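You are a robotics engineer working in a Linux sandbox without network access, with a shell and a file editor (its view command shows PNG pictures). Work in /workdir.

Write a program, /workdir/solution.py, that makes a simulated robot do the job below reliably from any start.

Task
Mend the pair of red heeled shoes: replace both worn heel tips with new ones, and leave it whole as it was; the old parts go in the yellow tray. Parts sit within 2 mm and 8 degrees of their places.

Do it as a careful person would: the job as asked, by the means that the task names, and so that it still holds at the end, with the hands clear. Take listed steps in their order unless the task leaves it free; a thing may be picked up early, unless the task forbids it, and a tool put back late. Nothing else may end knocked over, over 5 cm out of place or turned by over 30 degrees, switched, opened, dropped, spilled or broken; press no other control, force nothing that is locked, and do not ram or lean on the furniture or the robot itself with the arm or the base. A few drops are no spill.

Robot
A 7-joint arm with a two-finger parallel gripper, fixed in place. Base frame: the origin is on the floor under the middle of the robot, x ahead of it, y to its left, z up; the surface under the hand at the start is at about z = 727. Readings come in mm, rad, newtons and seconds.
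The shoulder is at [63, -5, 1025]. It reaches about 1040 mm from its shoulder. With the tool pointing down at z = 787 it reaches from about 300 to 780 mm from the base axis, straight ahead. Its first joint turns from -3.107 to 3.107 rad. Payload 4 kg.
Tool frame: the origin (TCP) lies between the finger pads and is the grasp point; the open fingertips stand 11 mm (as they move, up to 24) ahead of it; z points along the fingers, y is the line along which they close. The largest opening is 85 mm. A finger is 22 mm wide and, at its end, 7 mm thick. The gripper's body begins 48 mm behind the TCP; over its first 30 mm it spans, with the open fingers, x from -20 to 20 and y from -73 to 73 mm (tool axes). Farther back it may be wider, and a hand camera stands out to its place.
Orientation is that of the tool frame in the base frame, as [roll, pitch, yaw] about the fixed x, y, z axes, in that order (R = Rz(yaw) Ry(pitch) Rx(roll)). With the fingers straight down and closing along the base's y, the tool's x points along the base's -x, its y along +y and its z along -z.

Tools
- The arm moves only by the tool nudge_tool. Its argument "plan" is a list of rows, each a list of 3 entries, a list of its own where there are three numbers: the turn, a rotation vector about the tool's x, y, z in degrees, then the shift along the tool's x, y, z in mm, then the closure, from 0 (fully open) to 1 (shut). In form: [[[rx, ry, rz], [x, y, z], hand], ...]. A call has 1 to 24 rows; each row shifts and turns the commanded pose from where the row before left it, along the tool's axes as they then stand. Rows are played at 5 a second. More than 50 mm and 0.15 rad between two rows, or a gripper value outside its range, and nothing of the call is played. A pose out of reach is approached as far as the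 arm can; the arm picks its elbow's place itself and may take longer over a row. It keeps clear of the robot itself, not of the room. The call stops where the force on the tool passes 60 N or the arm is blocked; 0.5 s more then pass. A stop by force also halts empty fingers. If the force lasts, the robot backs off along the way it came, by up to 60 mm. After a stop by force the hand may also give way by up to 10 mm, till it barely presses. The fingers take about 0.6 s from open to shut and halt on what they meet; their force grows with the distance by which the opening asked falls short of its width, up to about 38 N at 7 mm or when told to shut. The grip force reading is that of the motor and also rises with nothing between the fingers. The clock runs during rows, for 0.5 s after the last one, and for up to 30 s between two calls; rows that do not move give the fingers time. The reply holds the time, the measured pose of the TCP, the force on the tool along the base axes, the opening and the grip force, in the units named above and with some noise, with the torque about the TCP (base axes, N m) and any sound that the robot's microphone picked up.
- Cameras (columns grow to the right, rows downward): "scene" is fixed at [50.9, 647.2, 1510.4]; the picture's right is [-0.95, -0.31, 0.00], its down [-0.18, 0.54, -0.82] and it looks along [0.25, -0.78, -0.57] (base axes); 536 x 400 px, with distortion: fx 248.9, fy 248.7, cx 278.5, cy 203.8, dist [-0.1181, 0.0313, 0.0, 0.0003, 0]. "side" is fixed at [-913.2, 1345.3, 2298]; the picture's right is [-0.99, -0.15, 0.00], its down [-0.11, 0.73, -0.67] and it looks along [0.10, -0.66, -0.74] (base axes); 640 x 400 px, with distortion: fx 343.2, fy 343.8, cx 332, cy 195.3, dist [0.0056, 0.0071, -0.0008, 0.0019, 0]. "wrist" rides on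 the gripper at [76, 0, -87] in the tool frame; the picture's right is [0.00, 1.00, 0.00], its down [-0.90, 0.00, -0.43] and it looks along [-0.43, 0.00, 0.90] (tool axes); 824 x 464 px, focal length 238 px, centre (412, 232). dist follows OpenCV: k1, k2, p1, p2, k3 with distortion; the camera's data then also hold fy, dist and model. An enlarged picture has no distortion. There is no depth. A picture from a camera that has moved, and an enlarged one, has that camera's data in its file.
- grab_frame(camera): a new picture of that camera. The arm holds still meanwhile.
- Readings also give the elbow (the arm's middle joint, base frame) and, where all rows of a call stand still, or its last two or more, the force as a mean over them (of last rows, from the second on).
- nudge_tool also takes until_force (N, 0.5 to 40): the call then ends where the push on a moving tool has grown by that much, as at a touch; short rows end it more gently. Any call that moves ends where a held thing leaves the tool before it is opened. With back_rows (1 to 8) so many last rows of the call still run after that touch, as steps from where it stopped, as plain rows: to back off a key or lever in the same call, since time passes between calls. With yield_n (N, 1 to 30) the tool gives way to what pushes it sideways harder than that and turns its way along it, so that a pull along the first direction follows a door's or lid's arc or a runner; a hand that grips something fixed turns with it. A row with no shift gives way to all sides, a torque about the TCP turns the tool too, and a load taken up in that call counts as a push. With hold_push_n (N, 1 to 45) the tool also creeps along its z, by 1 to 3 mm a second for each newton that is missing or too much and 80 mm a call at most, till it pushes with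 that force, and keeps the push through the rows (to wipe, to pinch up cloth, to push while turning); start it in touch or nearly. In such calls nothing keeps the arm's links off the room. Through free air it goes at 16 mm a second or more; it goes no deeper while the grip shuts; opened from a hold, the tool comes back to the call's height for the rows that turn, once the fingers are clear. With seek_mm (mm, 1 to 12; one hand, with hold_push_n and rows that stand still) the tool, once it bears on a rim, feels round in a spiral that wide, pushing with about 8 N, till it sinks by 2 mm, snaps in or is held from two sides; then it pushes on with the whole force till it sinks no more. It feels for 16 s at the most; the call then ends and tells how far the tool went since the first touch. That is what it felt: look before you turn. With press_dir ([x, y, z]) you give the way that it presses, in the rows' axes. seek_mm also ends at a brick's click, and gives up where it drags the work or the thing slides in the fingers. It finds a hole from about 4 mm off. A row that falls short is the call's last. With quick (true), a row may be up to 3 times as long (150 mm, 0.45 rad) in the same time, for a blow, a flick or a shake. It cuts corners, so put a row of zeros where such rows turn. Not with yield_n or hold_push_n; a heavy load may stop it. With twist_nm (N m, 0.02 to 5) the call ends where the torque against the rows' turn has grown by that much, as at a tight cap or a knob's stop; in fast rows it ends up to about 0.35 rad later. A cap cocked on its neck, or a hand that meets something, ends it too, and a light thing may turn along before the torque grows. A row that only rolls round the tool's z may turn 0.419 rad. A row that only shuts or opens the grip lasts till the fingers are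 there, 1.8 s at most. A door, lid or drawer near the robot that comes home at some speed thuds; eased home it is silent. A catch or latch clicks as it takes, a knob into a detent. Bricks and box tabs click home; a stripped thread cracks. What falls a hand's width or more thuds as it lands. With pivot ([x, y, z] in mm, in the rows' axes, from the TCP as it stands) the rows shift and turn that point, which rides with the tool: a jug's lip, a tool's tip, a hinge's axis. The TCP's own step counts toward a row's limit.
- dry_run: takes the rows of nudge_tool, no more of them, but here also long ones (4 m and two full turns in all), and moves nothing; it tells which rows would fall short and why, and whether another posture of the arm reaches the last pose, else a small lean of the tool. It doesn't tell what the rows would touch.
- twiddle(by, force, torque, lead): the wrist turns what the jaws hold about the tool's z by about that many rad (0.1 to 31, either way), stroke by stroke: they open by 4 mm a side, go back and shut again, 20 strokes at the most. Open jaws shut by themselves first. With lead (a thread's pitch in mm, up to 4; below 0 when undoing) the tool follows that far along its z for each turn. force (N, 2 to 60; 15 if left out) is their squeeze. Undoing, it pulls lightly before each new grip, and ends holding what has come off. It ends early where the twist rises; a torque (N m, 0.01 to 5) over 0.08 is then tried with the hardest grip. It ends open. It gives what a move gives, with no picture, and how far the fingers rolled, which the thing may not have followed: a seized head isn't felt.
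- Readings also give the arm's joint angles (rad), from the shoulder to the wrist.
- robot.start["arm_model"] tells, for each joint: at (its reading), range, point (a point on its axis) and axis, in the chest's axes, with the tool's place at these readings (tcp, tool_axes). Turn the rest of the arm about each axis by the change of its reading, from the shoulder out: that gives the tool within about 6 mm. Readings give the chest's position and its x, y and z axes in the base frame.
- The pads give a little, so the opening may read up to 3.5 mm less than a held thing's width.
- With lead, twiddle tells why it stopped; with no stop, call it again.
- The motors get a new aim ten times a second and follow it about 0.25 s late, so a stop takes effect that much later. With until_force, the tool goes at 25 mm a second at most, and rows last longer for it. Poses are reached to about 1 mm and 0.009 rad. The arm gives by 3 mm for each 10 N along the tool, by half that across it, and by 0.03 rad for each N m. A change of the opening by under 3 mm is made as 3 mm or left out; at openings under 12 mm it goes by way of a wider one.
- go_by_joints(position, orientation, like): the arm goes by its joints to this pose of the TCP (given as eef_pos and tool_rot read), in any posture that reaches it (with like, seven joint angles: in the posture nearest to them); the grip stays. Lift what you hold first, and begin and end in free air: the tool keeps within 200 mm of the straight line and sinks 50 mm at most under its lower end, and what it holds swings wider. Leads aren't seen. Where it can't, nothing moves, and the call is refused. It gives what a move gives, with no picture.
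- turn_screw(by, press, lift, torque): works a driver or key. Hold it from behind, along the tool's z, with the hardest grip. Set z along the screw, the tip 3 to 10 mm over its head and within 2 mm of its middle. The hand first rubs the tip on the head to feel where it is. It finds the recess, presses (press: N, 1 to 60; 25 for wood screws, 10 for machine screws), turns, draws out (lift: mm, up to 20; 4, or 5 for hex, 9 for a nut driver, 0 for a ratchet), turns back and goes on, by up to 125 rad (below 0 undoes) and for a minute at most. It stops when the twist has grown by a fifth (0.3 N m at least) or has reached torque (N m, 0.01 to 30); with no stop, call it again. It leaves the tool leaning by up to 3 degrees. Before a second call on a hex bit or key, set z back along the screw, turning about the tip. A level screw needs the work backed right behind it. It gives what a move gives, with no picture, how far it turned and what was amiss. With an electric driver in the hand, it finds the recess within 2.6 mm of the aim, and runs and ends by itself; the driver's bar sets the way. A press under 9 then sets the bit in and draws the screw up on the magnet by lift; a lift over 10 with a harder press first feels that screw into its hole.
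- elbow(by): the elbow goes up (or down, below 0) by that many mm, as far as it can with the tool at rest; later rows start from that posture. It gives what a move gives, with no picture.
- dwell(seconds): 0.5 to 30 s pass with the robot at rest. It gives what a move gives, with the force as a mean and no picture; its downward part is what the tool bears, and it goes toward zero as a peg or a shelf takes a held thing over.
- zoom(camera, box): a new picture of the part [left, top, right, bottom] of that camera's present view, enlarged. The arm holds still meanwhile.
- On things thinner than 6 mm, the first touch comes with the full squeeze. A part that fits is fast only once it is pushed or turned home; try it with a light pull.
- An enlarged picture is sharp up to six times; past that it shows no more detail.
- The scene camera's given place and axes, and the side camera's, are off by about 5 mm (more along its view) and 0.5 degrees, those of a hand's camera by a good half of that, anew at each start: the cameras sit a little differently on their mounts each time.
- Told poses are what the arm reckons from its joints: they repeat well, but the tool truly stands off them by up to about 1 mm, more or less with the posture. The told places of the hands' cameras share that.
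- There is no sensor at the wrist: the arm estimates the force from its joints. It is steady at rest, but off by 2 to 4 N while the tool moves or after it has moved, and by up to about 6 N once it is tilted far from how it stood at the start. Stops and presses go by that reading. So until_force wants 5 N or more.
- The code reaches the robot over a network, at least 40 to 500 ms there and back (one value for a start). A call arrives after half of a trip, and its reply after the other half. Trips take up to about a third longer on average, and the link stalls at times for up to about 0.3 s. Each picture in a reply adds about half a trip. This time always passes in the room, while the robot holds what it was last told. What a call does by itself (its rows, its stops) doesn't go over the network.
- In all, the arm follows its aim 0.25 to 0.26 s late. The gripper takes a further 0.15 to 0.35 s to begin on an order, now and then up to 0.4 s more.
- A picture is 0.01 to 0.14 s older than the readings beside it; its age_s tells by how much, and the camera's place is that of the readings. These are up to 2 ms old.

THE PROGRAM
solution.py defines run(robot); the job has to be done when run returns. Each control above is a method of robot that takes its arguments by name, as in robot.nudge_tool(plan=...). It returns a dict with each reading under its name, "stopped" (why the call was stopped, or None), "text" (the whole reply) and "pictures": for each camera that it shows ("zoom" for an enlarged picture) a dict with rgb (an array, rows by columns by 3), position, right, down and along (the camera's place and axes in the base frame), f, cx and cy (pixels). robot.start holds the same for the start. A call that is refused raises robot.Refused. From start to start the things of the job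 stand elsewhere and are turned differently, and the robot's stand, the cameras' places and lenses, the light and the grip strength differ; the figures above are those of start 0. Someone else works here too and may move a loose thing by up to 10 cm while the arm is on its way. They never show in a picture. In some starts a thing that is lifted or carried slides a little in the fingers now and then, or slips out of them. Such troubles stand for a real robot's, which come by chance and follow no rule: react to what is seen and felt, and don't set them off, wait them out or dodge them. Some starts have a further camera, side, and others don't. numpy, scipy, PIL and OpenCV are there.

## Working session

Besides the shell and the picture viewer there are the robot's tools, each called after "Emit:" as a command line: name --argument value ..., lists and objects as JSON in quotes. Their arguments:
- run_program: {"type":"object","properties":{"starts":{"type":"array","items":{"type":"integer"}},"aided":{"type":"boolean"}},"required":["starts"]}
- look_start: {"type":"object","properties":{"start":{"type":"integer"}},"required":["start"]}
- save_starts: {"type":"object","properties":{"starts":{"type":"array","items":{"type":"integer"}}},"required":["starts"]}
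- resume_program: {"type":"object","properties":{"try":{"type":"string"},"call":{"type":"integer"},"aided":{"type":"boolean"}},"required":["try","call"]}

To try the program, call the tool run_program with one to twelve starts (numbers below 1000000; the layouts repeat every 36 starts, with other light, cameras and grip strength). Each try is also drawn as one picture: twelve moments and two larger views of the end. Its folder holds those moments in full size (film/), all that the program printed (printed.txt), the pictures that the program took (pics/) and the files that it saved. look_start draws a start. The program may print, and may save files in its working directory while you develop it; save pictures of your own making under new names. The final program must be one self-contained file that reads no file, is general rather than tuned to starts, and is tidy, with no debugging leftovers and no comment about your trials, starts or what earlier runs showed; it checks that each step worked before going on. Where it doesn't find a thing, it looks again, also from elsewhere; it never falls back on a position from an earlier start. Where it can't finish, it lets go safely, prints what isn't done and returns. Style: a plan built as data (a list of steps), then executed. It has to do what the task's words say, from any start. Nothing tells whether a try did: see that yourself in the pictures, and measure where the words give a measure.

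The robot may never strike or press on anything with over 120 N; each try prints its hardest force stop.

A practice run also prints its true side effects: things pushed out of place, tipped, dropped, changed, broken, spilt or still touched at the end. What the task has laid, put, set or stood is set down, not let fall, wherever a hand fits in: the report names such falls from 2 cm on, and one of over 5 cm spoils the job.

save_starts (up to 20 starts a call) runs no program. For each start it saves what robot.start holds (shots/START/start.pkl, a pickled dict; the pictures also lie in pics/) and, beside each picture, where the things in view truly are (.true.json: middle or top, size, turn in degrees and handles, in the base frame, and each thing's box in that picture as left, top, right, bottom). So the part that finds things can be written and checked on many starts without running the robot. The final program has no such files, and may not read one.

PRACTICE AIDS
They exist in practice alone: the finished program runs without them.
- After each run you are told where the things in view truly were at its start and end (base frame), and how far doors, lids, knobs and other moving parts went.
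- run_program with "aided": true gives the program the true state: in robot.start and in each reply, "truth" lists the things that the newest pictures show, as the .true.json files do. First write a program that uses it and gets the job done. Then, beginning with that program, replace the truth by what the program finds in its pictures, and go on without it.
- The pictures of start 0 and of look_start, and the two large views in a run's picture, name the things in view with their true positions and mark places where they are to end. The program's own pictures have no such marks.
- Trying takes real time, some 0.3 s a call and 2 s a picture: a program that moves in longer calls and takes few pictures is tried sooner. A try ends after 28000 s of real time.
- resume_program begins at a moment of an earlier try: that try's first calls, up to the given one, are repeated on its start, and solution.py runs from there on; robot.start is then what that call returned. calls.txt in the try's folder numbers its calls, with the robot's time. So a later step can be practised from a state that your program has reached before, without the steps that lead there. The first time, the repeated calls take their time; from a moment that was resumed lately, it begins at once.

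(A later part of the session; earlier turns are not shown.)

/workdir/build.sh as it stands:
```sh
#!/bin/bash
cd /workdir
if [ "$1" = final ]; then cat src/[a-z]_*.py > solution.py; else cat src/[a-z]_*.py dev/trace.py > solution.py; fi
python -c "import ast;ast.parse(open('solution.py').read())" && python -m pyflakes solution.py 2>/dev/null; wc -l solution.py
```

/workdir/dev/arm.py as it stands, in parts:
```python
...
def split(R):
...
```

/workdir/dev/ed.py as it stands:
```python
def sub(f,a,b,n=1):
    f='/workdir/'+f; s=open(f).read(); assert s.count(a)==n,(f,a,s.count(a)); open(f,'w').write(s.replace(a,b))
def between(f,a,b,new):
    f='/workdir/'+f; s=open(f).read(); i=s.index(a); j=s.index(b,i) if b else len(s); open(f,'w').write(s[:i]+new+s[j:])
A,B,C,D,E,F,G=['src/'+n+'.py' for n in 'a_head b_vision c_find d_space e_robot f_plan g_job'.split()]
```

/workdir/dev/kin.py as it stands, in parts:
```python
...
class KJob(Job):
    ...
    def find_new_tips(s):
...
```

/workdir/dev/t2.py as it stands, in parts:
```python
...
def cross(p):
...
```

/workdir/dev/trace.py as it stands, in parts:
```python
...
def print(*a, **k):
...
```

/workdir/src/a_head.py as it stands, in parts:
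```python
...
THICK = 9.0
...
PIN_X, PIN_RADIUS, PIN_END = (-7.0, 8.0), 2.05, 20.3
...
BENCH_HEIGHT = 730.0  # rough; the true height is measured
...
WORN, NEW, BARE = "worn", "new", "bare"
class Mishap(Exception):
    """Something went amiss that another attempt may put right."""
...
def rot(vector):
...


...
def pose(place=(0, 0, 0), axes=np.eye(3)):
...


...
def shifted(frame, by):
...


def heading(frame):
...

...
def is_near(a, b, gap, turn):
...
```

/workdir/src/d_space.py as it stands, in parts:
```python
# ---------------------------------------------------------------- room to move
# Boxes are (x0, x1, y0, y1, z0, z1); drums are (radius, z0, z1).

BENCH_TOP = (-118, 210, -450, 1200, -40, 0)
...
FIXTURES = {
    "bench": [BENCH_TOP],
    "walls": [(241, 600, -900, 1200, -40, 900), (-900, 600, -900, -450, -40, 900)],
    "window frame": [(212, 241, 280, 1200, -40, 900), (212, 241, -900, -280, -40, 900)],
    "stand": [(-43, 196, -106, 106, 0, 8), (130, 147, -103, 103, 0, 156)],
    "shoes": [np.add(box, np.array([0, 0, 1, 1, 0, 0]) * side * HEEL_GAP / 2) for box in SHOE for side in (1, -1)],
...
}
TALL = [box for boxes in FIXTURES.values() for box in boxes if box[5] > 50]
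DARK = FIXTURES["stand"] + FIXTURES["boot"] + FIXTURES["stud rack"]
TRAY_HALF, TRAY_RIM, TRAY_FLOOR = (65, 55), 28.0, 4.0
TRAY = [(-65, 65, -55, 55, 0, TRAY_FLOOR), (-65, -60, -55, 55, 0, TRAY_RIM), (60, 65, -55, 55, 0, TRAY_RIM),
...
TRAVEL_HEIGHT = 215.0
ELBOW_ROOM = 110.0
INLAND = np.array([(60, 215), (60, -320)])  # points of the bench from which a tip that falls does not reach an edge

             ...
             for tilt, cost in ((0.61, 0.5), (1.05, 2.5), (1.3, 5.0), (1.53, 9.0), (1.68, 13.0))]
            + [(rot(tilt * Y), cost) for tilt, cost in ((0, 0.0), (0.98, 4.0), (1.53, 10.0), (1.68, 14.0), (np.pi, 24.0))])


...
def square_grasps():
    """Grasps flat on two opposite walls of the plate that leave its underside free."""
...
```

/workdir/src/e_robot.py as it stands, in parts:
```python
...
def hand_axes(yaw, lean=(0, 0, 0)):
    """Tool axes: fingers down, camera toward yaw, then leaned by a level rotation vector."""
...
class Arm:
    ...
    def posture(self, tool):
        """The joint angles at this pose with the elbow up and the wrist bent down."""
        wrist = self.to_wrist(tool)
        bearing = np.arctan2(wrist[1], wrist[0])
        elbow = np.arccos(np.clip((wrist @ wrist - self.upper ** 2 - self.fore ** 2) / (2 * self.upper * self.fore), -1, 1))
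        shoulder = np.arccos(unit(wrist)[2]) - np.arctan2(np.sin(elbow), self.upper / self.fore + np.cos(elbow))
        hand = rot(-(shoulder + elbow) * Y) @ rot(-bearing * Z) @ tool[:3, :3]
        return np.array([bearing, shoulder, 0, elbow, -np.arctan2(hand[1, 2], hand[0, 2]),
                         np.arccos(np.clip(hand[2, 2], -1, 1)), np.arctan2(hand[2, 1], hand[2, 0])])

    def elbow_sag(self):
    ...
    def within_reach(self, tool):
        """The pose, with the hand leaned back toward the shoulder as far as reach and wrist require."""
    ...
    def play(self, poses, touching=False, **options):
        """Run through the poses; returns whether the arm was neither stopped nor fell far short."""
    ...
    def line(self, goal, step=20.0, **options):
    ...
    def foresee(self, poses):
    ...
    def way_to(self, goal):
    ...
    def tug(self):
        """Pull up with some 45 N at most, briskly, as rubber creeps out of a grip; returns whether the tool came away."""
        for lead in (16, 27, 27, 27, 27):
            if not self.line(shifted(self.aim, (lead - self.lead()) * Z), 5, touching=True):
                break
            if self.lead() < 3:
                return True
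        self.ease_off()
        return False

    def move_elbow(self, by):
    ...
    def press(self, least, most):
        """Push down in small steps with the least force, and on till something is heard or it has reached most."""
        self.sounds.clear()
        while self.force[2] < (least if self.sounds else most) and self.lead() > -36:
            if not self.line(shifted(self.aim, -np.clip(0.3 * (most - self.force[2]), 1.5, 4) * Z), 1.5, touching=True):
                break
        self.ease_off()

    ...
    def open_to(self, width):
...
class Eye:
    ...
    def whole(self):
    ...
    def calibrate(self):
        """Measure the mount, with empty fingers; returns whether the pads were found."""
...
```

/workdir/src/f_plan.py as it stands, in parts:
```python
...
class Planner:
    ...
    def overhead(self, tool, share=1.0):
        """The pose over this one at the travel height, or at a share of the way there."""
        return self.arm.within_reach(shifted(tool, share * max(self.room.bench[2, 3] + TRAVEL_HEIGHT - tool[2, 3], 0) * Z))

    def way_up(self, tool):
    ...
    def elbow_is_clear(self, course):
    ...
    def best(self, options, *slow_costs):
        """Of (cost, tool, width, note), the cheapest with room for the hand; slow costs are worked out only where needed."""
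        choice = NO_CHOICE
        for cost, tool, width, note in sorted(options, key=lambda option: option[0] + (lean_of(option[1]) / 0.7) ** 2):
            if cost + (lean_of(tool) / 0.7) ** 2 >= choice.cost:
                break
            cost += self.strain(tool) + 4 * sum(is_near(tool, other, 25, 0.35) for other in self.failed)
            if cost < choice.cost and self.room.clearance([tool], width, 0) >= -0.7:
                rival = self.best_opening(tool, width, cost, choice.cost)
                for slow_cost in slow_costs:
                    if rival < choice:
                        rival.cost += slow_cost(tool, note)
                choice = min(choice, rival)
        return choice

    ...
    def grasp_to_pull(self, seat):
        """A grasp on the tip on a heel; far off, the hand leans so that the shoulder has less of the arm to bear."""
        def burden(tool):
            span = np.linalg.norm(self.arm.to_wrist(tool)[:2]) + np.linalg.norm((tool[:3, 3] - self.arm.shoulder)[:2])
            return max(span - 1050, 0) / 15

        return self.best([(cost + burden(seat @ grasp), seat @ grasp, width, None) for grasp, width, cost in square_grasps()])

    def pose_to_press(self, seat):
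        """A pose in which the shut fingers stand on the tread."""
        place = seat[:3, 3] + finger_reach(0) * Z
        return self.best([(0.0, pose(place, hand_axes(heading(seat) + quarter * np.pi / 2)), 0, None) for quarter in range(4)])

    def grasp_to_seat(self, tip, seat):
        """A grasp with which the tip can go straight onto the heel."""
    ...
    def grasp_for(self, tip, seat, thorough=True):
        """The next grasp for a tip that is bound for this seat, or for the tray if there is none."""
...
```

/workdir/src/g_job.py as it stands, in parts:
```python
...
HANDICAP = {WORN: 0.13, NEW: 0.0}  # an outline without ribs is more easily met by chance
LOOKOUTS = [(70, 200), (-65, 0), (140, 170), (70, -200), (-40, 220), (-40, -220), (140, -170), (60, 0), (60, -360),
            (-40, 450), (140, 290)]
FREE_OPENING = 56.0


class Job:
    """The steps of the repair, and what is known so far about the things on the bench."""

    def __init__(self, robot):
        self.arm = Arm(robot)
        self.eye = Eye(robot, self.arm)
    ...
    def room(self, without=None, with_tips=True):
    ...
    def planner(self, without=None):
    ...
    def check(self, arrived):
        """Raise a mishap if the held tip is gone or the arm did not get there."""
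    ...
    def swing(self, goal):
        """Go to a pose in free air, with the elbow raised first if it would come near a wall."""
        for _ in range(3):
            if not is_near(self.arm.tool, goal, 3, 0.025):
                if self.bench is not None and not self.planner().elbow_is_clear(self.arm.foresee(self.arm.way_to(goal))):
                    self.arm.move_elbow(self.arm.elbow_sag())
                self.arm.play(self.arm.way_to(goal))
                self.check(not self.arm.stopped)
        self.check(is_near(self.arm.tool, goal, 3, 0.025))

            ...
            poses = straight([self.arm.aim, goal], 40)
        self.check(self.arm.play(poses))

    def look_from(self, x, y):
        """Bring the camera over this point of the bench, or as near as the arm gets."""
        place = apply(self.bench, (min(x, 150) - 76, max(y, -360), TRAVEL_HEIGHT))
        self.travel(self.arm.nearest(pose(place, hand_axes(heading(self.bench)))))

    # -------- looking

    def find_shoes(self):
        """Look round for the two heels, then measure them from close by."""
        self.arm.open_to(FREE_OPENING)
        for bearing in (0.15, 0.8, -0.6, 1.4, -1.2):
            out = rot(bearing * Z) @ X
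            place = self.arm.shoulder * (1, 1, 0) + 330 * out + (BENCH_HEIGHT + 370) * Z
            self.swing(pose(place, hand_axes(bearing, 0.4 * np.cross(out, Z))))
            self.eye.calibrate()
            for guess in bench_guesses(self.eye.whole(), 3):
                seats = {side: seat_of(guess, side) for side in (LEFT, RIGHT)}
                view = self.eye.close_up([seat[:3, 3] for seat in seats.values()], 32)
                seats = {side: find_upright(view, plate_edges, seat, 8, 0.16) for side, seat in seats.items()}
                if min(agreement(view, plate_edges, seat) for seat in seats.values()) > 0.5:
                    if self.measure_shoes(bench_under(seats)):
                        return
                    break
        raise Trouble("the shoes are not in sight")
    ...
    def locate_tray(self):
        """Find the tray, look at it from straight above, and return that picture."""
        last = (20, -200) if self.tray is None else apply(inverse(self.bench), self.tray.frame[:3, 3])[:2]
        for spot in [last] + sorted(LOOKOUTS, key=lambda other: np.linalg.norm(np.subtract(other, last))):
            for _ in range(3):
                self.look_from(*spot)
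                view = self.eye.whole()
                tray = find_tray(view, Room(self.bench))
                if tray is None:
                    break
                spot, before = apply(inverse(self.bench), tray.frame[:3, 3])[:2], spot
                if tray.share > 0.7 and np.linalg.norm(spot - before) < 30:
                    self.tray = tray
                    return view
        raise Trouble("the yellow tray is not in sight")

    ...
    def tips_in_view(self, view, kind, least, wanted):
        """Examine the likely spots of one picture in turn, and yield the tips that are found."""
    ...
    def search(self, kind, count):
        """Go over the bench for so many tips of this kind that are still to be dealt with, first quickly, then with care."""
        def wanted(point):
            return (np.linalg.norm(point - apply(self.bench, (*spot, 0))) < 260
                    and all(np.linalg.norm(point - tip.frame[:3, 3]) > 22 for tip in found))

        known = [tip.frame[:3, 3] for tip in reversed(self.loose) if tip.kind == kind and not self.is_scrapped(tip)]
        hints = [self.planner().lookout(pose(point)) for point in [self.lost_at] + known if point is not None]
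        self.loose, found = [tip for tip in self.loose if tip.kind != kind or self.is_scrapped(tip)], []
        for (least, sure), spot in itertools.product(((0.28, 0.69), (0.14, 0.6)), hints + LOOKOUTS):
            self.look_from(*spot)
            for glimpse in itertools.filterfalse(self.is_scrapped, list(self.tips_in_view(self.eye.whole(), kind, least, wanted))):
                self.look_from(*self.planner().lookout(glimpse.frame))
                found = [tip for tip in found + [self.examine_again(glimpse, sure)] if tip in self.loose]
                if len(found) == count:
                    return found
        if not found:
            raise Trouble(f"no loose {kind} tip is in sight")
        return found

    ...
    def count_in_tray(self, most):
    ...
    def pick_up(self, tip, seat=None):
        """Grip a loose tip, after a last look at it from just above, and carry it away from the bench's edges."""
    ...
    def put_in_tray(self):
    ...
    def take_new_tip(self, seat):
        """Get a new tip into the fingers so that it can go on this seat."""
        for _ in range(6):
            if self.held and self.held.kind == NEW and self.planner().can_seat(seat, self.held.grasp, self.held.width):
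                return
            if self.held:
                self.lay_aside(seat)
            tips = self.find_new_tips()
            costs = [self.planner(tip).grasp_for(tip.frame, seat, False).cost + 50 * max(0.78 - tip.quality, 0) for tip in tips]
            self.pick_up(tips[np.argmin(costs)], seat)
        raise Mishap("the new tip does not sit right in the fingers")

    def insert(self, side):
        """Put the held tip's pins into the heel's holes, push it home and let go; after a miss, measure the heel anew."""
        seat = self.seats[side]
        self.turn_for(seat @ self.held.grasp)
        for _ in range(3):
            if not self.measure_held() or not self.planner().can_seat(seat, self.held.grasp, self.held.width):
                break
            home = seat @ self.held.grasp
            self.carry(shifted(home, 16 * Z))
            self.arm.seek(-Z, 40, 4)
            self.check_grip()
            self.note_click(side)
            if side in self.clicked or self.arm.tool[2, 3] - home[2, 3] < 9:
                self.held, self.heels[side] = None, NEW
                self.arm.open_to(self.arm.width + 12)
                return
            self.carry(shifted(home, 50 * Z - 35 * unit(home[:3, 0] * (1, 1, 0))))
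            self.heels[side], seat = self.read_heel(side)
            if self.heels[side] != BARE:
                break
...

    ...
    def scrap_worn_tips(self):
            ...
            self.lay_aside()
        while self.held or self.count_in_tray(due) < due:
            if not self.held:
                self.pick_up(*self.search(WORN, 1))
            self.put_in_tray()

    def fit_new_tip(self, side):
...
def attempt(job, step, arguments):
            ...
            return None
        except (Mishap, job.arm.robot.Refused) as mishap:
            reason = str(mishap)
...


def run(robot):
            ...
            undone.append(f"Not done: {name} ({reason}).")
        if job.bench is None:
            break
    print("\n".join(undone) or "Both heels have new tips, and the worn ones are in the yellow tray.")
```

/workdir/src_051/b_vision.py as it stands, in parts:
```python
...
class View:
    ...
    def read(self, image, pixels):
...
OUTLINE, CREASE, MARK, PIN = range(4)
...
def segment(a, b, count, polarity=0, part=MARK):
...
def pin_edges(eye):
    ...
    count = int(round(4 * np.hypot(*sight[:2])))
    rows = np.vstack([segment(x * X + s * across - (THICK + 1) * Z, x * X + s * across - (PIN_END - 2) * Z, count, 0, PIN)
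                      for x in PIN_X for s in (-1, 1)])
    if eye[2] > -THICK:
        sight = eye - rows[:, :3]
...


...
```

```bash
cd /workdir && grep -n -B8 -A8 "52\.5" runs/054_start118/log.txt | sed 's/  */ /g' | cut -c1-260 | head -60; cat sm
```

```text
96- 95 174.2 ! None [] F [-4.4 -1.6 13. ] w 0.0 <[ -0. 51.9 174.4] [-180. 0. -0.]> aim z -3.30 
97- 96 175.8 ! None [] F [-5.7 -2. 18.7] w 0.0 <[ -0.1 51.9 174.3] [-180. 0. -0.]> aim z -7.20 
98- 97 177.4 ! None [] F [-8. -2.6 25.5] w 0.0 <[ -0.1 51.8 173.9] [-180. 0. -0.]> aim z -10.80 
99- 98 179.0 ! None [] F [-9.5 -3. 30.7] w 0.0 <[ -0.1 51.8 173.9] [-180. -0. -0.]> aim z -14.80 
100- 99 180.6 ! None [] F [-11.5 -3.5 37.4] w 0.0 <[ -0.1 51.8 173.9] [-180. -0. -0.]> aim z -18.80 
101-100 182.2 ! None [] F [-13.6 -4.1 44.2] w 0.0 <[ -0.1 51.7 173.9] [-180. -0. -0.]> aim z -22.80 
102-101 183.6 ! None [] F [-14.6 -4.2 47.6] w 0.0 <[ -0.1 51.7 173.9] [-180. -0. -0.]> aim z -26.58 
103-102 184.8 ! None [] F [-15.2 -4.5 49.1] w 0.0 <[ -0.1 51.7 173.9] [-180. -0. -0.]> aim z -28.32 
104:103 186.0 ! None [] F [-16.1 -4.6 52.5] w 0.0 <[ -0.1 51.8 173.8] [-180. -0. -0.]> aim z -29.72 
105-107 192.5 read_heel 1 -> (new, <[ 0.1 51.9 149.1] [-0. 1. 0.]>)
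106-107 192.5 fit_new_tip -1
107-109 194.8 read_heel -1 -> (bare, <[ 0. -51.9 149.6] [ 0. 0. -0.]>)
108-109 194.8 search new 1
109-112 197.2 find_tip <[-66.5 -15.8 16.6] [ 35. 1. -100.]> agree 0.92 tone 4.01
110-112 197.2 examine new [-58. -20. 14.] -> Tip(new,<[-66.5 -15.8 16.8] [ 35. 1. -100.]>)
111-113 197.2 find_tip <[-66.5 -15.8 16.2] [ 34. 1. -100.]> agree 0.92 tone 3.89
112-113 197.2 examine new [-64. -16.2 13.1] 0.69 (<[-66.5 -15.8 16.8] [ 35. 1. -100.]>) -> Tip(new,<[-66.5 -15.8 16.9] [ 34. 1. -100.]>)
#!/usr/bin/env python
import sys,glob,re,os
for r in sorted(glob.glob(f'/workdir/runs/{sys.argv[1]}_*'),key=lambda r:int(r.split('start')[-1])):
    s=open(r+'/log.txt').read()
    F=[[float(x) for x in m.split()] for m in re.findall(r' F \[([^\]]*)\]',s)]
    ends=re.findall(r'read_heel -?1 -> \(new, <\[([^\]]*)\]',s)
    mv=[m for m in re.findall(r'find_held moved \(([\d.]+), ([\d.]+)\) agree ([\d.]+)',s) if float(m[0])>4 or float(m[1])>.25 or float(m[2])<.65]
    print(r.split('start')[-1],'snap',len(re.findall(r"! .*heard: snap",s)),'thud',s.count('thud'),'press',s.count(' press_home'),'lay',s.count(' lay_aside'),'stretch',s.count(' stretch'),'elbow',s.count('ELBOW'),'short',s.count('SHORT'),
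      'maxF',max(max(map(abs,f)) for f in F) if F else 0,'z',[e.split()[2] for e in ends],'misfit',max(re.findall(r'tray_misfit ([\d.]+)',s) or [0]),'held',mv)
```

```bash
cd /workdir && sed -n 78,96p runs/054_start118/log.txt | sed 's/  */ /g' | cut -c1-300
```

```text
 76 128.2 examine new [ 30.1 120.9 15.5] 0.50 (<[ 29.7 121.1 20. ] [-5. 3. 81.]>) -> Tip(new,<[ 30.2 120.3 21.4] [-5. 3. 81.]>)
 76 128.2 close_on new <[ 30.2 120.3 21.4] [-5. 3. 81.]> <[ 30.1 128.3 36.4] [175. 13. 80.]> 34.00
 79 134.9 held [-4. -0.8 16.8] [ 0.2 -10.1 0.1] w 32.3
 79 134.9 way_inland 6 [ 27.7 128.5 72.7] [ 27.7 128.5 96.7] [ 57. 215.5 96.7]
 81 137.7 find_held moved (0.74, 0.01) agree 0.83
 81 137.7 measure_held -> True
 81 137.7 held [-3.8 -0.1 16.6] [ 0. -9.9 -0.2] w 32.3
 81 137.7 insert 1
 81 137.7 low_turn 10 [ 57. 215.5 96.8] [ 57. 215.5 96.8] [ 57. 215.5 96.8]
 83 141.8 find_held moved (1.34, 0.05) agree 0.83
 83 141.8 measure_held -> True
 83 141.8 held [-3.8 0. 18. ] [ 0. -12.7 -0.1] w 32.3
 85 155.5 ! stopped in row 3: it sank and bears again, or is held from two sides; the commanded pose i ['heard: snap'] F [ 0. -0.6 2.7] w 33.8 <[ 9.4 51.9 167.1] [179. 14. -0.]> aim z 15.30 
 85 155.5 SEEK ['mean force: [-0.35, -0.96, 10.93]', 'the tool went since the first touch: [1.0, 0.2, -8.7]', 'heard: snap', 'stopped in row 3: it sank and bears again, or is held from two sides; the commanded pose is now the measured one'] <[ 9.4 51.9 167.1] [179. 14. -0.]> F [ 0. -0.6 2.7]
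 89 161.7 read_heel 1 -> (new, <[ 1.1 52. 151.7] [-0. -0. 0.]>)
 89 161.7 press_home 1
 90 164.5 approach <[ -0. 52. 174.] [180. 0. 0.]>
 93 171.0 ! stopped in row 10: the force on the tool changed by as much as was asked; the commanded po [] F [-0.4 -0.8 0.6] w 0.0 <[ 0.1 51.9 175.1] [-180. 0. -0.]> aim z 35.08 
 95 174.2 ! None [] F [-4.4 -1.6 13. ] w 0.0 <[ -0. 51.9 174.4] [-180. 0. -0.]> aim z -3.30 
```

```bash
cd /workdir && cp -r src src_054 && cat src/[a-z]_*.py > /tmp/all.py && cat > dev/unused.py <<'EOF'
import ast,sys,collections
src=open(sys.argv[1]).read(); t=ast.parse(src)
loads=collections.Counter()
for n in ast.walk(t):
    if isinstance(n,ast.Name) and isinstance(n.ctx,ast.Load): loads[n.id]+=1
    if isinstance(n,ast.Attribute) and isinstance(n.ctx,ast.Load): loads[n.attr]+=1
for n in ast.walk(t):
    if isinstance(n,(ast.FunctionDef,ast.ClassDef)) and not loads[n.name] and not n.name.startswith('__'): print('def',n.name)
    if isinstance(n,ast.Attribute) and isinstance(n.ctx,ast.Store) and not loads[n.attr]: print('attr',n.attr)
    if isinstance(n,ast.Name) and isinstance(n.ctx,ast.Store) and not loads[n.id] and n.id!='_': print('name',n.id)
    if isinstance(n,(ast.Import,ast.ImportFrom)):
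        for a in n.names:
            if not loads[(a.asname or a.name).split('.')[0]]: print('import',a.name)
    if isinstance(n,ast.FunctionDef):
        l={m.id for m in ast.walk(n) if isinstance(m,ast.Name) and isinstance(m.ctx,ast.Load)}
        s={m.id for m in ast.walk(n) if isinstance(m,ast.Name) and isinstance(m.ctx,ast.Store)}|{a.arg for a in n.args.args}
        for x in s-l-{'_','self'}: print('local',n.name,x)
EOF
python dev/unused.py /tmp/all.py; grep -h " bench \[" runs/0[45]*/log.txt | grep -c "mount"; grep -l "mount \[0\. 0\. 0\.\]" runs/0[3-5]*/log.txt; grep -h "^##" runs/05[0-4]*/log.txt | sort | uniq -c | sort -rn; cat dev/trace.py | head -120
```

```text
def run
70
     37 ## Both heels have new tips, and the worn ones are in the yellow tray.
     15 ## Trying again: 426.3094700295843 is not a number from -400 to 400.
      5 ## Trying again: the tip is no longer where it lay.
      3 ## Trying again: 466.18460986092055 is not a number from -400 to 400.
      2 ## Trying again: the arm did not get through (out of reach).
      2 ## Trying again: row 1 steps farther than a row can; nothing moved.
      1 ## Trying again: the worn tip did not come off in the fingers.
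      1 ## Trying again: the new tip did not go into the heel.
      1 ## Trying again: the arm did not get through (stopped in row 13: the held thing left the tool; the commanded pose is now the measured one).
      1 ## Trying again: a new tip slipped out of the fingers.
      1 ## Trying again: 439.2421692704204 is not a number from -400 to 400.
      1 ## Trying again: 410.54366366682723 is not a number from -400 to 400.
      1 ## Not done: fit a new tip on the right heel (466.18460986092055 is not a number from -400 to 400).


# ======================= dev tracing (not part of the final program)
import time as _time
np.set_printoptions(precision=1, suppress=True, linewidth=200)
_log = open('log.txt', 'w'); _print = print
def print(*a, **k):
    _print(*a, **k)
    if 'file' not in k: _print('##', *a, file=_log)
_depth = [0]; _job = [None]; _clock = [0.0]; _calls = [0]; _kept = {}
def _f(v):
    if isinstance(v, np.ndarray) and v.shape == (4, 4):
        b = _job[0].bench
        T = v if b is None else inverse(b) @ v
        return f'<{T[:3,3]} {Rotation.from_matrix(T[:3,:3]).as_euler("xyz", degrees=True).round()}>'
    if isinstance(v, np.ndarray) and v.shape == (3,):
        b = _job[0].bench
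        return str(v if b is None else apply(inverse(b), v))
    if isinstance(v, Tip): return f'Tip({v.kind},{_f(v.frame)})'
    if isinstance(v, (tuple, list)): return '(' + ', '.join(_f(x) for x in v) + ')'
    if isinstance(v, (float, np.floating)): return f'{v:.2f}'
    if isinstance(v, View): return 'view'
    if isinstance(v, Choice): return _f(v.tool)
    if callable(v): return 'fn'
    return str(v)
def _say(*a): print(f'{_calls[0]:3d} {_clock[0]:6.1f}', '  ' * _depth[0] + ' '.join(str(x) for x in a), file=_log, flush=True)
def _trace(cls, name, enter=True):
    f = getattr(cls, name)
    def g(self, *a, **k):
        if cls is Job: _job[0] = self
        if enter: _say(name, *[_f(x) for x in a])
        _depth[0] += 1
        try: r = f(self, *a, **k)
        finally: _depth[0] -= 1
        if not enter: _say(name, *[_f(x) for x in a], '->', _f(r))
        elif r is not None: _say(name, '->', _f(r))
        if name in ('measure_held', 'close_on') and self.held:
            T = inverse(self.held.grasp); _say('  held', T[:3, 3].round(2), np.degrees(rotvec(DOWN @ T[:3, :3])), 'w', self.arm.width)
        if name == 'find_shoes':
            _say('bench', self.bench[:3, 3], round(np.degrees(heading(self.bench)), 1), _f(list(self.seats.values())), self.heels, 'pale', self.pale, 'mount', self.eye.mount[:3, 3])
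        if name == 'locate_tray': _say('  tray', _f(self.tray.frame), self.tray.share, self.tray.level)
        return r
    setattr(cls, name, g)
for _n in ('find_shoes', 'remove_worn_tip', 'fit_new_tip', 'clear_hand', 'empty_hand', 'pull_off', 'put_in_tray', 'search', 'pick_up', 'lay_aside',
           'insert', 'press_home', 'push_down', 'close_on', 'set_down', 'look_closely', 'check_all', 'drag', 'stretch'):
    if hasattr(Job, _n): _trace(Job, _n)
for _n in ('examine', 'read_heel', 'measure_held', 'locate_tray', 'count_in_tray', 'measure_shoes'):
    if hasattr(Job, _n): _trace(Job, _n, False)
def _ptrace(name):
    f = getattr(Planner, name)
    def g(self, *a, **k):
        t0 = _time.process_time(); r = f(self, *a, **k)
        if name == 'grasp_for' and len(a) > 2: return r
        g = ''
        if r.tool is not None and name.startswith('grasp'):
            G = inverse(a[0]) @ r.tool; g = f'{G[:3,3]} lean {np.degrees(lean_of(G)):.0f} yaw {np.degrees(yaw_and_lean(G)[0]):.0f}'
        _say(name, _f(r.cost), _f(r.opening), _f(r.tool), g, f'{_time.process_time()-t0:.1f}s'); return r
    setattr(Planner, name, g)
for _n in ('grasp_for', 'grasp_to_pull', 'place_on_bench', 'place_in_tray'): _ptrace(_n)
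_states = []; _poses = []
_play = Arm.play
def _play2(self, poses, *a, **k):
    for first in range(0, len(poses), 24):
        _poses[:] = poses[first:first + 24]
        if not _play(self, poses[first:first + 24], *a, **k): return False
    return True
Arm.play = _play2
_note = Arm.note; _hot = [0]
def _note2(self, reply):
    _note(self, reply); self.text = reply['text']; _clock[0] = reply['time']
    if reply is not self.robot.start: _calls[0] += 1
    _states.append((_calls[0], reply['time'], self.tool, list(self.joints), list(reply['elbow']), bool(self.stopped), bool(_job[0] and _job[0].held), list(_poses)))
    _poses.clear()
    heard = [l for l in reply['text'].splitlines() if l.startswith('heard')]
    _peak[0] = max(_peak[0], -self.force[2])
    if _job[0] and (self.stopped or heard or 'out of reach' in self.text or np.abs(self.force).max() > 7):
        _say('  !', self.stopped and self.stopped[:90], heard, 'F', self.force, 'w', self.width, _f(self.tool), 'aim z', _f(self.aim[2, 3] - self.tool[2, 3]), 'SHORT ' + str(self.joints) if 'out of reach' in self.text else '')
Arm.note = _note2
for _n in ('whole', 'close_up'):
    def _mk(f):
        def g(self, *a):
            v = f(self, *a); _calls[0] += 1; v.call = _calls[0]
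            _kept[_calls[0]] = (v.frame, v.f, v.centre, cv2.imencode('.png', v.rgb)[1], self.arm.tool, self.arm.width, a); return v
        return g
    setattr(Eye, _n, _mk(getattr(Eye, _n)))
_ft = find_tip
def find_tip(view, room, sketches, near, e=()):
    r = _ft(view, room, sketches, near, e); _say('  find_tip', _f(r), 'agree', _f(agreement(view, sketches.model, r)), 'tone', _f(face_tone(view, r))); return r
_fh = find_held
def find_held(view, model, tool, guess):
    r = _fh(view, model, tool, guess); _say('  find_held moved', _f(apart(r[0], guess)), 'agree', _f(r[1])); return r
_tm = tray_misfit
def tray_misfit(*a):
    r = _tm(*a); _say('tray_misfit', _f(r)); return r
_trace(Job, 'approach')
_seek = Arm.seek
def _seek2(self, *a):
    _seek(self, *a); _say('SEEK', [l for l in self.text.splitlines() if l.startswith(('the tool went', 'stopped', 'heard', 'mean'))], _f(self.tool), 'F', self.force)
Arm.seek = _seek2
_me = Arm.move_elbow
def _me2(self, by):
    _me(self, by); _say('ELBOW', by, self.joints)
Arm.move_elbow = _me2
_tug = Arm.tug; _peak = [0]
def _tug2(self):
    _peak[0] = 0; _hot[0] = 1; q = np.array(self.joints); d = np.linalg.norm((self.tool[:3, 3] - self.shoulder)[:2])
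    r = _tug(self); _hot[0] = 0; _say('TUG', r, 'peak', _peak[0], 'dist', round(d), str(q.round(2).tolist())); return r
Arm.tug = _tug2
_run = run
def run(robot):
    import pickle
    try: _run(robot)
    finally:
        j = _job[0]; pickle.dump(dict(views=_kept, states=_states, start={k: v for k, v in robot.start.items() if k != 'pictures'}, bench=j.bench, seats=j.seats, tray=j.tray and j.tray.frame), open('data.pkl', 'wb'))
PLAN = [(n, getattr(Job, s.__name__), a) for n, s, a in PLAN]
_trace(Job, 'unwind')

def _wtrace(name):
    f = getattr(Planner, name)
    def g(self, *a):
```

```bash
cd /workdir && grep -l "row 1 steps farther" runs/*/log.txt; grep -l "did not get through (stopped in row 13" runs/05*/log.txt; for r in $(grep -l "row 1 steps farther\|did not get through (stopped in row 13" runs/05*/log.txt); do echo $r; grep -B5 -A3 "row 1 steps farther\|did not get through (stopped in row 13" $r | sed 's/  */ /g' | cut -c1-240; done
```

```text
runs/051_start102/log.txt
runs/052_start102/log.txt
runs/051_start102/log.txt
128 205.5 find_held moved (0.14, 0.00) agree 0.86
128 205.5 measure_held -> True
128 205.5 held [ 1.7 0.1 17.2] [ 7.6 -8.7 -90.1] w 32.4
130 211.9 UNWIND None 1 [0.06, 1.04, -0.89, 1.11, -2.04, -0.55, -0.44] -> [-0.01, 1.02, -0.79, 1.29, -1.83, -0.18, -0.69] lean 56
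132 220.5 ! None [] F [ 0.9 -2.5 -1.2] w 32.4 <[ 19. -134.3 214.8] [163. -15. -6.]> aim z 0.13 SHORT [0.019, 1.199, -1.628, 1.349, -1.613, -1.463, 3.061]
## Trying again: row 1 steps farther than a row can; nothing moved.
132 220.5 fit_new_tip -1
132 220.5 insert -1
133 220.5 find_held moved (2.62, 0.01) agree 0.86
--
188 273.9 held [ 4.5 0.1 17.3] [ 7.5 -9.3 -90.4] w 32.4
## Trying again: 466.18460986092055 is not a number from -400 to 400.
188 273.9 lay_aside
188 273.9 place_on_bench 2.48 44.40 <[ -1.2 239.6 39.4] [-179. 11. 7.]> 1.4s
189 279.8 ! None [] F [-1. 0.3 0.5] w 32.4 <[-107.1 64.8 326.4] [179. 5. 8.]> aim z 1.30 SHORT [0.026, 1.054, -1.96, 1.449, -2.075, -2.059, 3.06]
## Trying again: row 1 steps farther than a row can; nothing moved.
189 279.8 lay_aside
189 279.8 place_on_bench 2.26 44.40 <[ -1.2 239.6 39.4] [-179. 11. 7.]> 0.2s
190 284.7 set_down <[ -1.2 239.6 39.4] [-179. 11. 7.]>
runs/052_start102/log.txt
 77 105.4 examine new [-68.7 -60.1 15.2] 0.50 (<[-68.7 -60.1 19.7] [-0. 0. 23.]>) -> Tip(new,<[-67.7 -60.6 21.1] [-0. 0. 23.]>)
 77 105.4 close_on new <[-67.7 -60.6 21.1] [-0. 0. 23.]> <[-70.5 -61.8 36.2] [-180. 15. -157.]> 34.00
 80 110.4 held [ 1.1 -0.4 15.9] [ 23.3 -0.2 -178.2] w 32.4
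 80 110.4 way_inland 4 [-70.6 215. 48.7] [-70.6 215. 48.7] [ 60. 215. 48.7]
 81 113.4 ! stopped in row 13: the held thing left the tool; the commanded pose is now the measured on [] F [-0.1 -0.8 -1. ] w 9.6 <[-38.8 215.8 50.2] [-180. 15. -157.]> aim z -14.03 
## Trying again: the arm did not get through (stopped in row 13: the held thing left the tool; the commanded pose is now the measured one).
 82 114.7 fit_new_tip 1
 82 114.7 insert 1
 82 114.7 low_turn 5 [-38.6 215.7 50.1] [-38.6 215.7 50.1] [-38.6 215.7 50.1]
```

```bash
cd /workdir && grep -c "row 1 steps farther" runs/05[12]_start102/log.txt; grep -A28 "did not get through (stopped in row 13" runs/052_start102/log.txt | sed 's/  */ /g' | cut -c1-220
```

```text
runs/051_start102/log.txt:2
runs/052_start102/log.txt:0
## Trying again: the arm did not get through (stopped in row 13: the held thing left the tool; the commanded pose is now the measured one).
 82 114.7 fit_new_tip 1
 82 114.7 insert 1
 82 114.7 low_turn 5 [-38.6 215.7 50.1] [-38.6 215.7 50.1] [-38.6 215.7 50.1]
 84 116.4 find_held moved (6.80, 0.62) agree 0.45
 84 116.4 measure_held -> False
 84 116.4 held [ 1.1 -0.4 15.9] [ 23.3 -0.2 -178.2] w 9.6
 84 116.4 lay_aside <[ 0. 52. 149.8] [0. 0. 0.]>
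 84 116.4 place_on_bench 1.37 21.60 <[ -5.4 235.1 37.1] [-180. 15. -144.]> 0.2s
 85 119.9 set_down <[ -5.4 235.1 37.1] [-180. 15. -144.]>
 86 119.9 find_held moved (9.99, 0.39) agree 0.50
 86 119.9 measure_held -> False
 86 119.9 held [ 1.1 -0.4 15.9] [ 23.3 -0.2 -178.2] w 9.6
 88 123.0 ! stopped in row 5: the force on the tool changed by as much as was asked; the commanded pos [] F [-0.3 0.7 0.4] w 9.3 <[ -4.8 235.5 49.4] [ 180. 15. -144.]> aim z 11.74 
 89 124.2 ! stopped in row 3: the force on the tool changed by as much as was asked; the commanded pos [] F [-0.2 -0.3 -1.7] w 9.3 <[ -5.1 235.1 47.4] [-180. 15. -144.]> aim z 2.00 
## Trying again: the new tip did not go into the heel.
 91 128.8 fit_new_tip 1
 93 134.0 read_heel 1 -> (bare, <[ -0.5 51.9 149.5] [-0. -0. -0.]>)
 93 134.0 search new 2
 96 136.4 find_tip <[-14.6 230.9 17.3] [-90. 0. 38.]> agree 0.85 tone 4.05
 96 136.4 examine new [-12. 228. 14.] -> Tip(new,<[-14.6 230.9 17.3] [-90. 0. 38.]>)
 98 138.3 find_tip <[-14.7 231.2 16.9] [-91. -1. 39.]> agree 0.89 tone 4.10
 98 138.3 examine new [-11.8 227.4 17.3] 0.69 (<[-14.6 230.9 17.3] [-90. 0. 38.]>) -> Tip(new,<[-14.7 231.2 16.9] [-91. -1. 39.]>)
101 140.7 find_tip <[132.1 130.1 17. ] [ 35. 1. -128.]> agree 0.93 tone 3.87
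101 140.7 examine new [134. 128. 14.] -> Tip(new,<[132.1 130.1 17. ] [ 35. 1. -128.]>)
102 140.7 find_tip <[132.2 130.1 16.9] [ 36. 0. -128.]> agree 0.94 tone 3.93
102 140.7 examine new [134.2 128.5 13.3] 0.69 (<[132.1 130.1 17. ] [ 35. 1. -128.]>) -> Tip(new,<[132.2 130.1 16.9] [ 36. 0. -128.]>)
102 140.7 search -> (Tip(new,<[-14.7 231.2 16.9] [-91. -1. 39.]>), Tip(new,<[132.2 130.1 16.9] [ 36. 0. -128.]>))
102 140.7 pick_up Tip(new,<[132.2 130.1 16.9] [ 36. 0. -128.]>) <[ 0. 52. 149.8] [0. 0. 0.]>
```

```bash
cd /workdir/dev && cat > e_tidy.py <<'EOF'
from ed import *
sub(B,'''    rows = np.vstack([segment(x * X + s * across - (THICK + 1) * Z, x * X + s * across - (PIN_END - 2) * Z, count, 0, PIN)
                      for x in PIN_X for s in (-1, 1)])
''','''    flanks = [x * X + side * across for x in PIN_X for side in (-1, 1)]
    rows = np.vstack([segment(top - (THICK + 1) * Z, top - (PIN_END - 2) * Z, count, 0, PIN) for top in flanks])
''')
sub(D,'''# Boxes are (x0, x1, y0, y1, z0, z1); drums are (radius, z0, z1).
''','''# Boxes are (x0, x1, y0, y1, z0, z1); drums are (radius, z0, z1). The fixtures are given
# in the bench frame, the hand in the tool's frame, and the tray and the tip in their own.
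''')
sub(D,'''if box[5] > 50]
DARK = FIXTURES["stand"] + FIXTURES["boot"] + FIXTURES["stud rack"]
''','''if box[5] > 50]  # these can hide a tip
DARK = FIXTURES["stand"] + FIXTURES["boot"] + FIXTURES["stud rack"]  # a black tip does not stand out against these
''')
sub(D,'# points of the bench from which a tip that falls does not reach an edge','# open points of the bench, well away from its edges')
sub(D,'''            + [(rot(tilt * Y), cost) for tilt, cost in ((0, 0.0), (0.98, 4.0), (1.53, 10.0), (1.68, 14.0), (np.pi, 24.0))])''',
'''            + [(rot(tilt * Y), cost)
               for tilt, cost in ((0, 0.0), (0.98, 4.0), (1.53, 10.0), (1.68, 14.0), (np.pi, 24.0))])''')
sub(E,'''        elbow = np.arccos(np.clip((wrist @ wrist - self.upper ** 2 - self.fore ** 2) / (2 * self.upper * self.fore), -1, 1))
''','''        cosine = (wrist @ wrist - self.upper ** 2 - self.fore ** 2) / (2 * self.upper * self.fore)
        elbow = np.arccos(np.clip(cosine, -1, 1))
''')
sub(E,'''"""Pull up with some 45 N at most, briskly, as rubber creeps out of a grip; returns whether the tool came away."""''',
'''"""Pull up briskly, with some 45 N at most; returns whether the tool came away."""''')
sub(E,'''            if not self.line(shifted(self.aim, -np.clip(0.3 * (most - self.force[2]), 1.5, 4) * Z), 1.5, touching=True):
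''','''            step = np.clip(0.3 * (most - self.force[2]), 1.5, 4)
            if not self.line(shifted(self.aim, -step * Z), 1.5, touching=True):
''')
sub(F,'''        return self.arm.within_reach(shifted(tool, share * max(self.room.bench[2, 3] + TRAVEL_HEIGHT - tool[2, 3], 0) * Z))
''','''        climb = max(self.room.bench[2, 3] + TRAVEL_HEIGHT - tool[2, 3], 0)
        return self.arm.within_reach(shifted(tool, share * climb * Z))
''')
sub(F,'''        """Of (cost, tool, width, note), the cheapest with room for the hand; slow costs are worked out only where needed."""
''','''        """Of the options (cost, tool, width, note), the cheapest with room for the hand.

        Slow costs are functions of the tool and the note; they are worked out only for options that may still win.
        """
''')
sub(F,'''        return self.best([(cost + burden(seat @ grasp), seat @ grasp, width, None) for grasp, width, cost in square_grasps()])
''','''        return self.best([(cost + burden(seat @ grasp), seat @ grasp, width, None)
                          for grasp, width, cost in square_grasps()])
''')
sub(F,'''        return self.best([(0.0, pose(place, hand_axes(heading(seat) + quarter * np.pi / 2)), 0, None) for quarter in range(4)])
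''','''        return self.best([(0.0, pose(place, hand_axes(heading(seat) + quarter * np.pi / 2)), 0, None)
                          for quarter in range(4)])
''')
sub(G,'''LOOKOUTS = [(70, 200), (-65, 0), (140, 170), (70, -200), (-40, 220), (-40, -220), (140, -170), (60, 0), (60, -360),
            (-40, 450), (140, 290)]
FREE_OPENING = 56.0
''','''FREE_OPENING = 56.0

# Where the camera searches from: bearings round the robot, and points over the bench.
BEARINGS = (0.15, 0.8, -0.6, 1.4, -1.2)
LOOKOUTS = [(70, 200), (-65, 0), (140, 170), (70, -200), (-40, 220), (-40, -220), (140, -170), (60, 0), (60, -360),
            (-40, 450), (140, 290)]
BESIDE_THE_SHOES = (20, -200)
''')
sub(G,'''            if not is_near(self.arm.tool, goal, 3, 0.025):
                if self.bench is not None and not self.planner().elbow_is_clear(self.arm.foresee(self.arm.way_to(goal))):
                    self.arm.move_elbow(self.arm.elbow_sag())
                self.arm.play(self.arm.way_to(goal))
                self.check(not self.arm.stopped)
''','''            if is_near(self.arm.tool, goal, 3, 0.025):
                break
            if self.bench is not None and not self.planner().elbow_is_clear(self.arm.foresee(self.arm.way_to(goal))):
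                self.arm.move_elbow(self.arm.elbow_sag())
            self.arm.play(self.arm.way_to(goal))
            self.check(not self.arm.stopped)
''')
sub(G,'''    # -------- looking

    def find_shoes(self):
        """Look round for the two heels, then measure them from close by."""
        self.arm.open_to(FREE_OPENING)
        for bearing in (0.15, 0.8, -0.6, 1.4, -1.2):
            out = rot(bearing * Z) @ X
            place = self.arm.shoulder * (1, 1, 0) + 330 * out + (BENCH_HEIGHT + 370) * Z
            self.swing(pose(place, hand_axes(bearing, 0.4 * np.cross(out, Z))))
            self.eye.calibrate()
''','''    def look_out(self, bearing):
        """Hold the camera high up, facing outward at this bearing."""
        out = rot(bearing * Z) @ X
        place = self.arm.shoulder * (1, 1, 0) + 330 * out + (BENCH_HEIGHT + 370) * Z
        self.swing(pose(place, hand_axes(bearing, 0.4 * np.cross(out, Z))))

    # -------- looking

    def measure_camera(self):
        self.arm.open_to(FREE_OPENING)
        for bearing in BEARINGS:
            self.look_out(bearing)
            if self.eye.calibrate():
                return
        raise Mishap("the finger pads do not show in the picture")

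    def find_shoes(self):
        """Look round for the two heels, then measure them from close by."""
        for bearing in BEARINGS:
            self.look_out(bearing)
''')
sub(G,'last = (20, -200) if self.tray is None','last = BESIDE_THE_SHOES if self.tray is None')
sub(G,'''        """Go over the bench for so many tips of this kind that are still to be dealt with, first quickly, then with care."""''',
'''        """Go over the bench, first quickly and then with care, for so many tips that are still to be dealt with."""''')
sub(G,'''            for glimpse in itertools.filterfalse(self.is_scrapped, list(self.tips_in_view(self.eye.whole(), kind, least, wanted))):
''','''            glimpses = list(self.tips_in_view(self.eye.whole(), kind, least, wanted))
            for glimpse in itertools.filterfalse(self.is_scrapped, glimpses):
''')
sub(G,'''        """Get a new tip into the fingers so that it can go on this seat."""
''','''        """Get a new tip into the fingers so that it can go on this seat."""
        def cost(tip):
            return self.planner(tip).grasp_for(tip.frame, seat, False).cost + 50 * max(0.78 - tip.quality, 0)

''')
sub(G,'''            tips = self.find_new_tips()
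            costs = [self.planner(tip).grasp_for(tip.frame, seat, False).cost + 50 * max(0.78 - tip.quality, 0) for tip in tips]
            self.pick_up(tips[np.argmin(costs)], seat)
''','''            self.pick_up(min(self.find_new_tips(), key=cost), seat)
''')
sub(G,'''"""Put the held tip's pins into the heel's holes, push it home and let go; after a miss, measure the heel anew."""''',
'''"""Push the held tip's pins home in the heel's holes and let go; after a miss, measure the heel anew."""''')
sub(G,'''        while self.held or self.count_in_tray(due) < due:
            if not self.held:
                self.pick_up(*self.search(WORN, 1))
            self.put_in_tray()
''','''        for _ in range(due + 2):
            if not self.held:
                if self.count_in_tray(due) == due:
                    return
                self.pick_up(*self.search(WORN, 1))
            self.put_in_tray()
        raise Mishap("a worn tip does not stay in the tray")
''')
sub(G,'''PLAN = [
''','''PLAN = [
    ("measure how the hand camera sits", Job.measure_camera, ()),
''')
sub(G,'''        except (Mishap, job.arm.robot.Refused) as mishap:''','''        except (Mishap, job.arm.robot.Refused, ValueError) as mishap:  # a fit may break down on a poor picture''')
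sub(G,'''        if job.bench is None:
            break
''','''            if job.bench is None:
                undone.append("No tip was replaced.")
                break
''')
sub('dev/trace.py',"for _n in ('find_shoes',","for _n in ('measure_camera', 'find_shoes',")
EOF
python e_tidy.py && cd .. && ./build.sh && awk 'length>120 {print FILENAME": "FNR": "length}' src/*.py
```

```text
2029 solution.py
```

Emit:
run_program --starts '[129]'

```text
start 129: the program ran to its end; ended at 221 s after 131 calls; force stops 0; side effects: none; picture: runs/055_start129/film.png
truly, at the start (base frame, mm): black heel tip middle [693.0, 211.0, 735.0], turned -28.0 degrees; black heel tip middle [659.0, 82.0, 734.0], turned 72.0 degrees; worn heel tip middle [627.0, -97.0, 864.0], turned -4.0 degrees; worn heel tip middle [633.0, 7.0, 864.0], turned -4.0 degrees; scrap top [639.0, -246.0, 728.0], turned -94.0 degrees
truly, at the end (base frame, mm): black heel tip middle [634.0, 7.0, 864.0], turned -4.0 degrees; black heel tip middle [627.0, -97.0, 864.0], turned -4.0 degrees; worn heel tip middle [665.0, -247.0, 739.0], turned -4.0 degrees; worn heel tip middle [608.0, -243.0, 739.0], turned -4.0 degrees; scrap top [639.0, -246.0, 728.0], turned -94.0 degrees; yellow tray middle [639.0, -246.0, 738.0], turned -94.0 degrees; blue centre cleat middle [595.0, 275.0, 743.0], turned -94.0 degrees; short orange stud middle [598.0, 321.0, 744.0], turned -94.0 degrees
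Both heels have new tips, and the worn ones are in the yellow tray.
```

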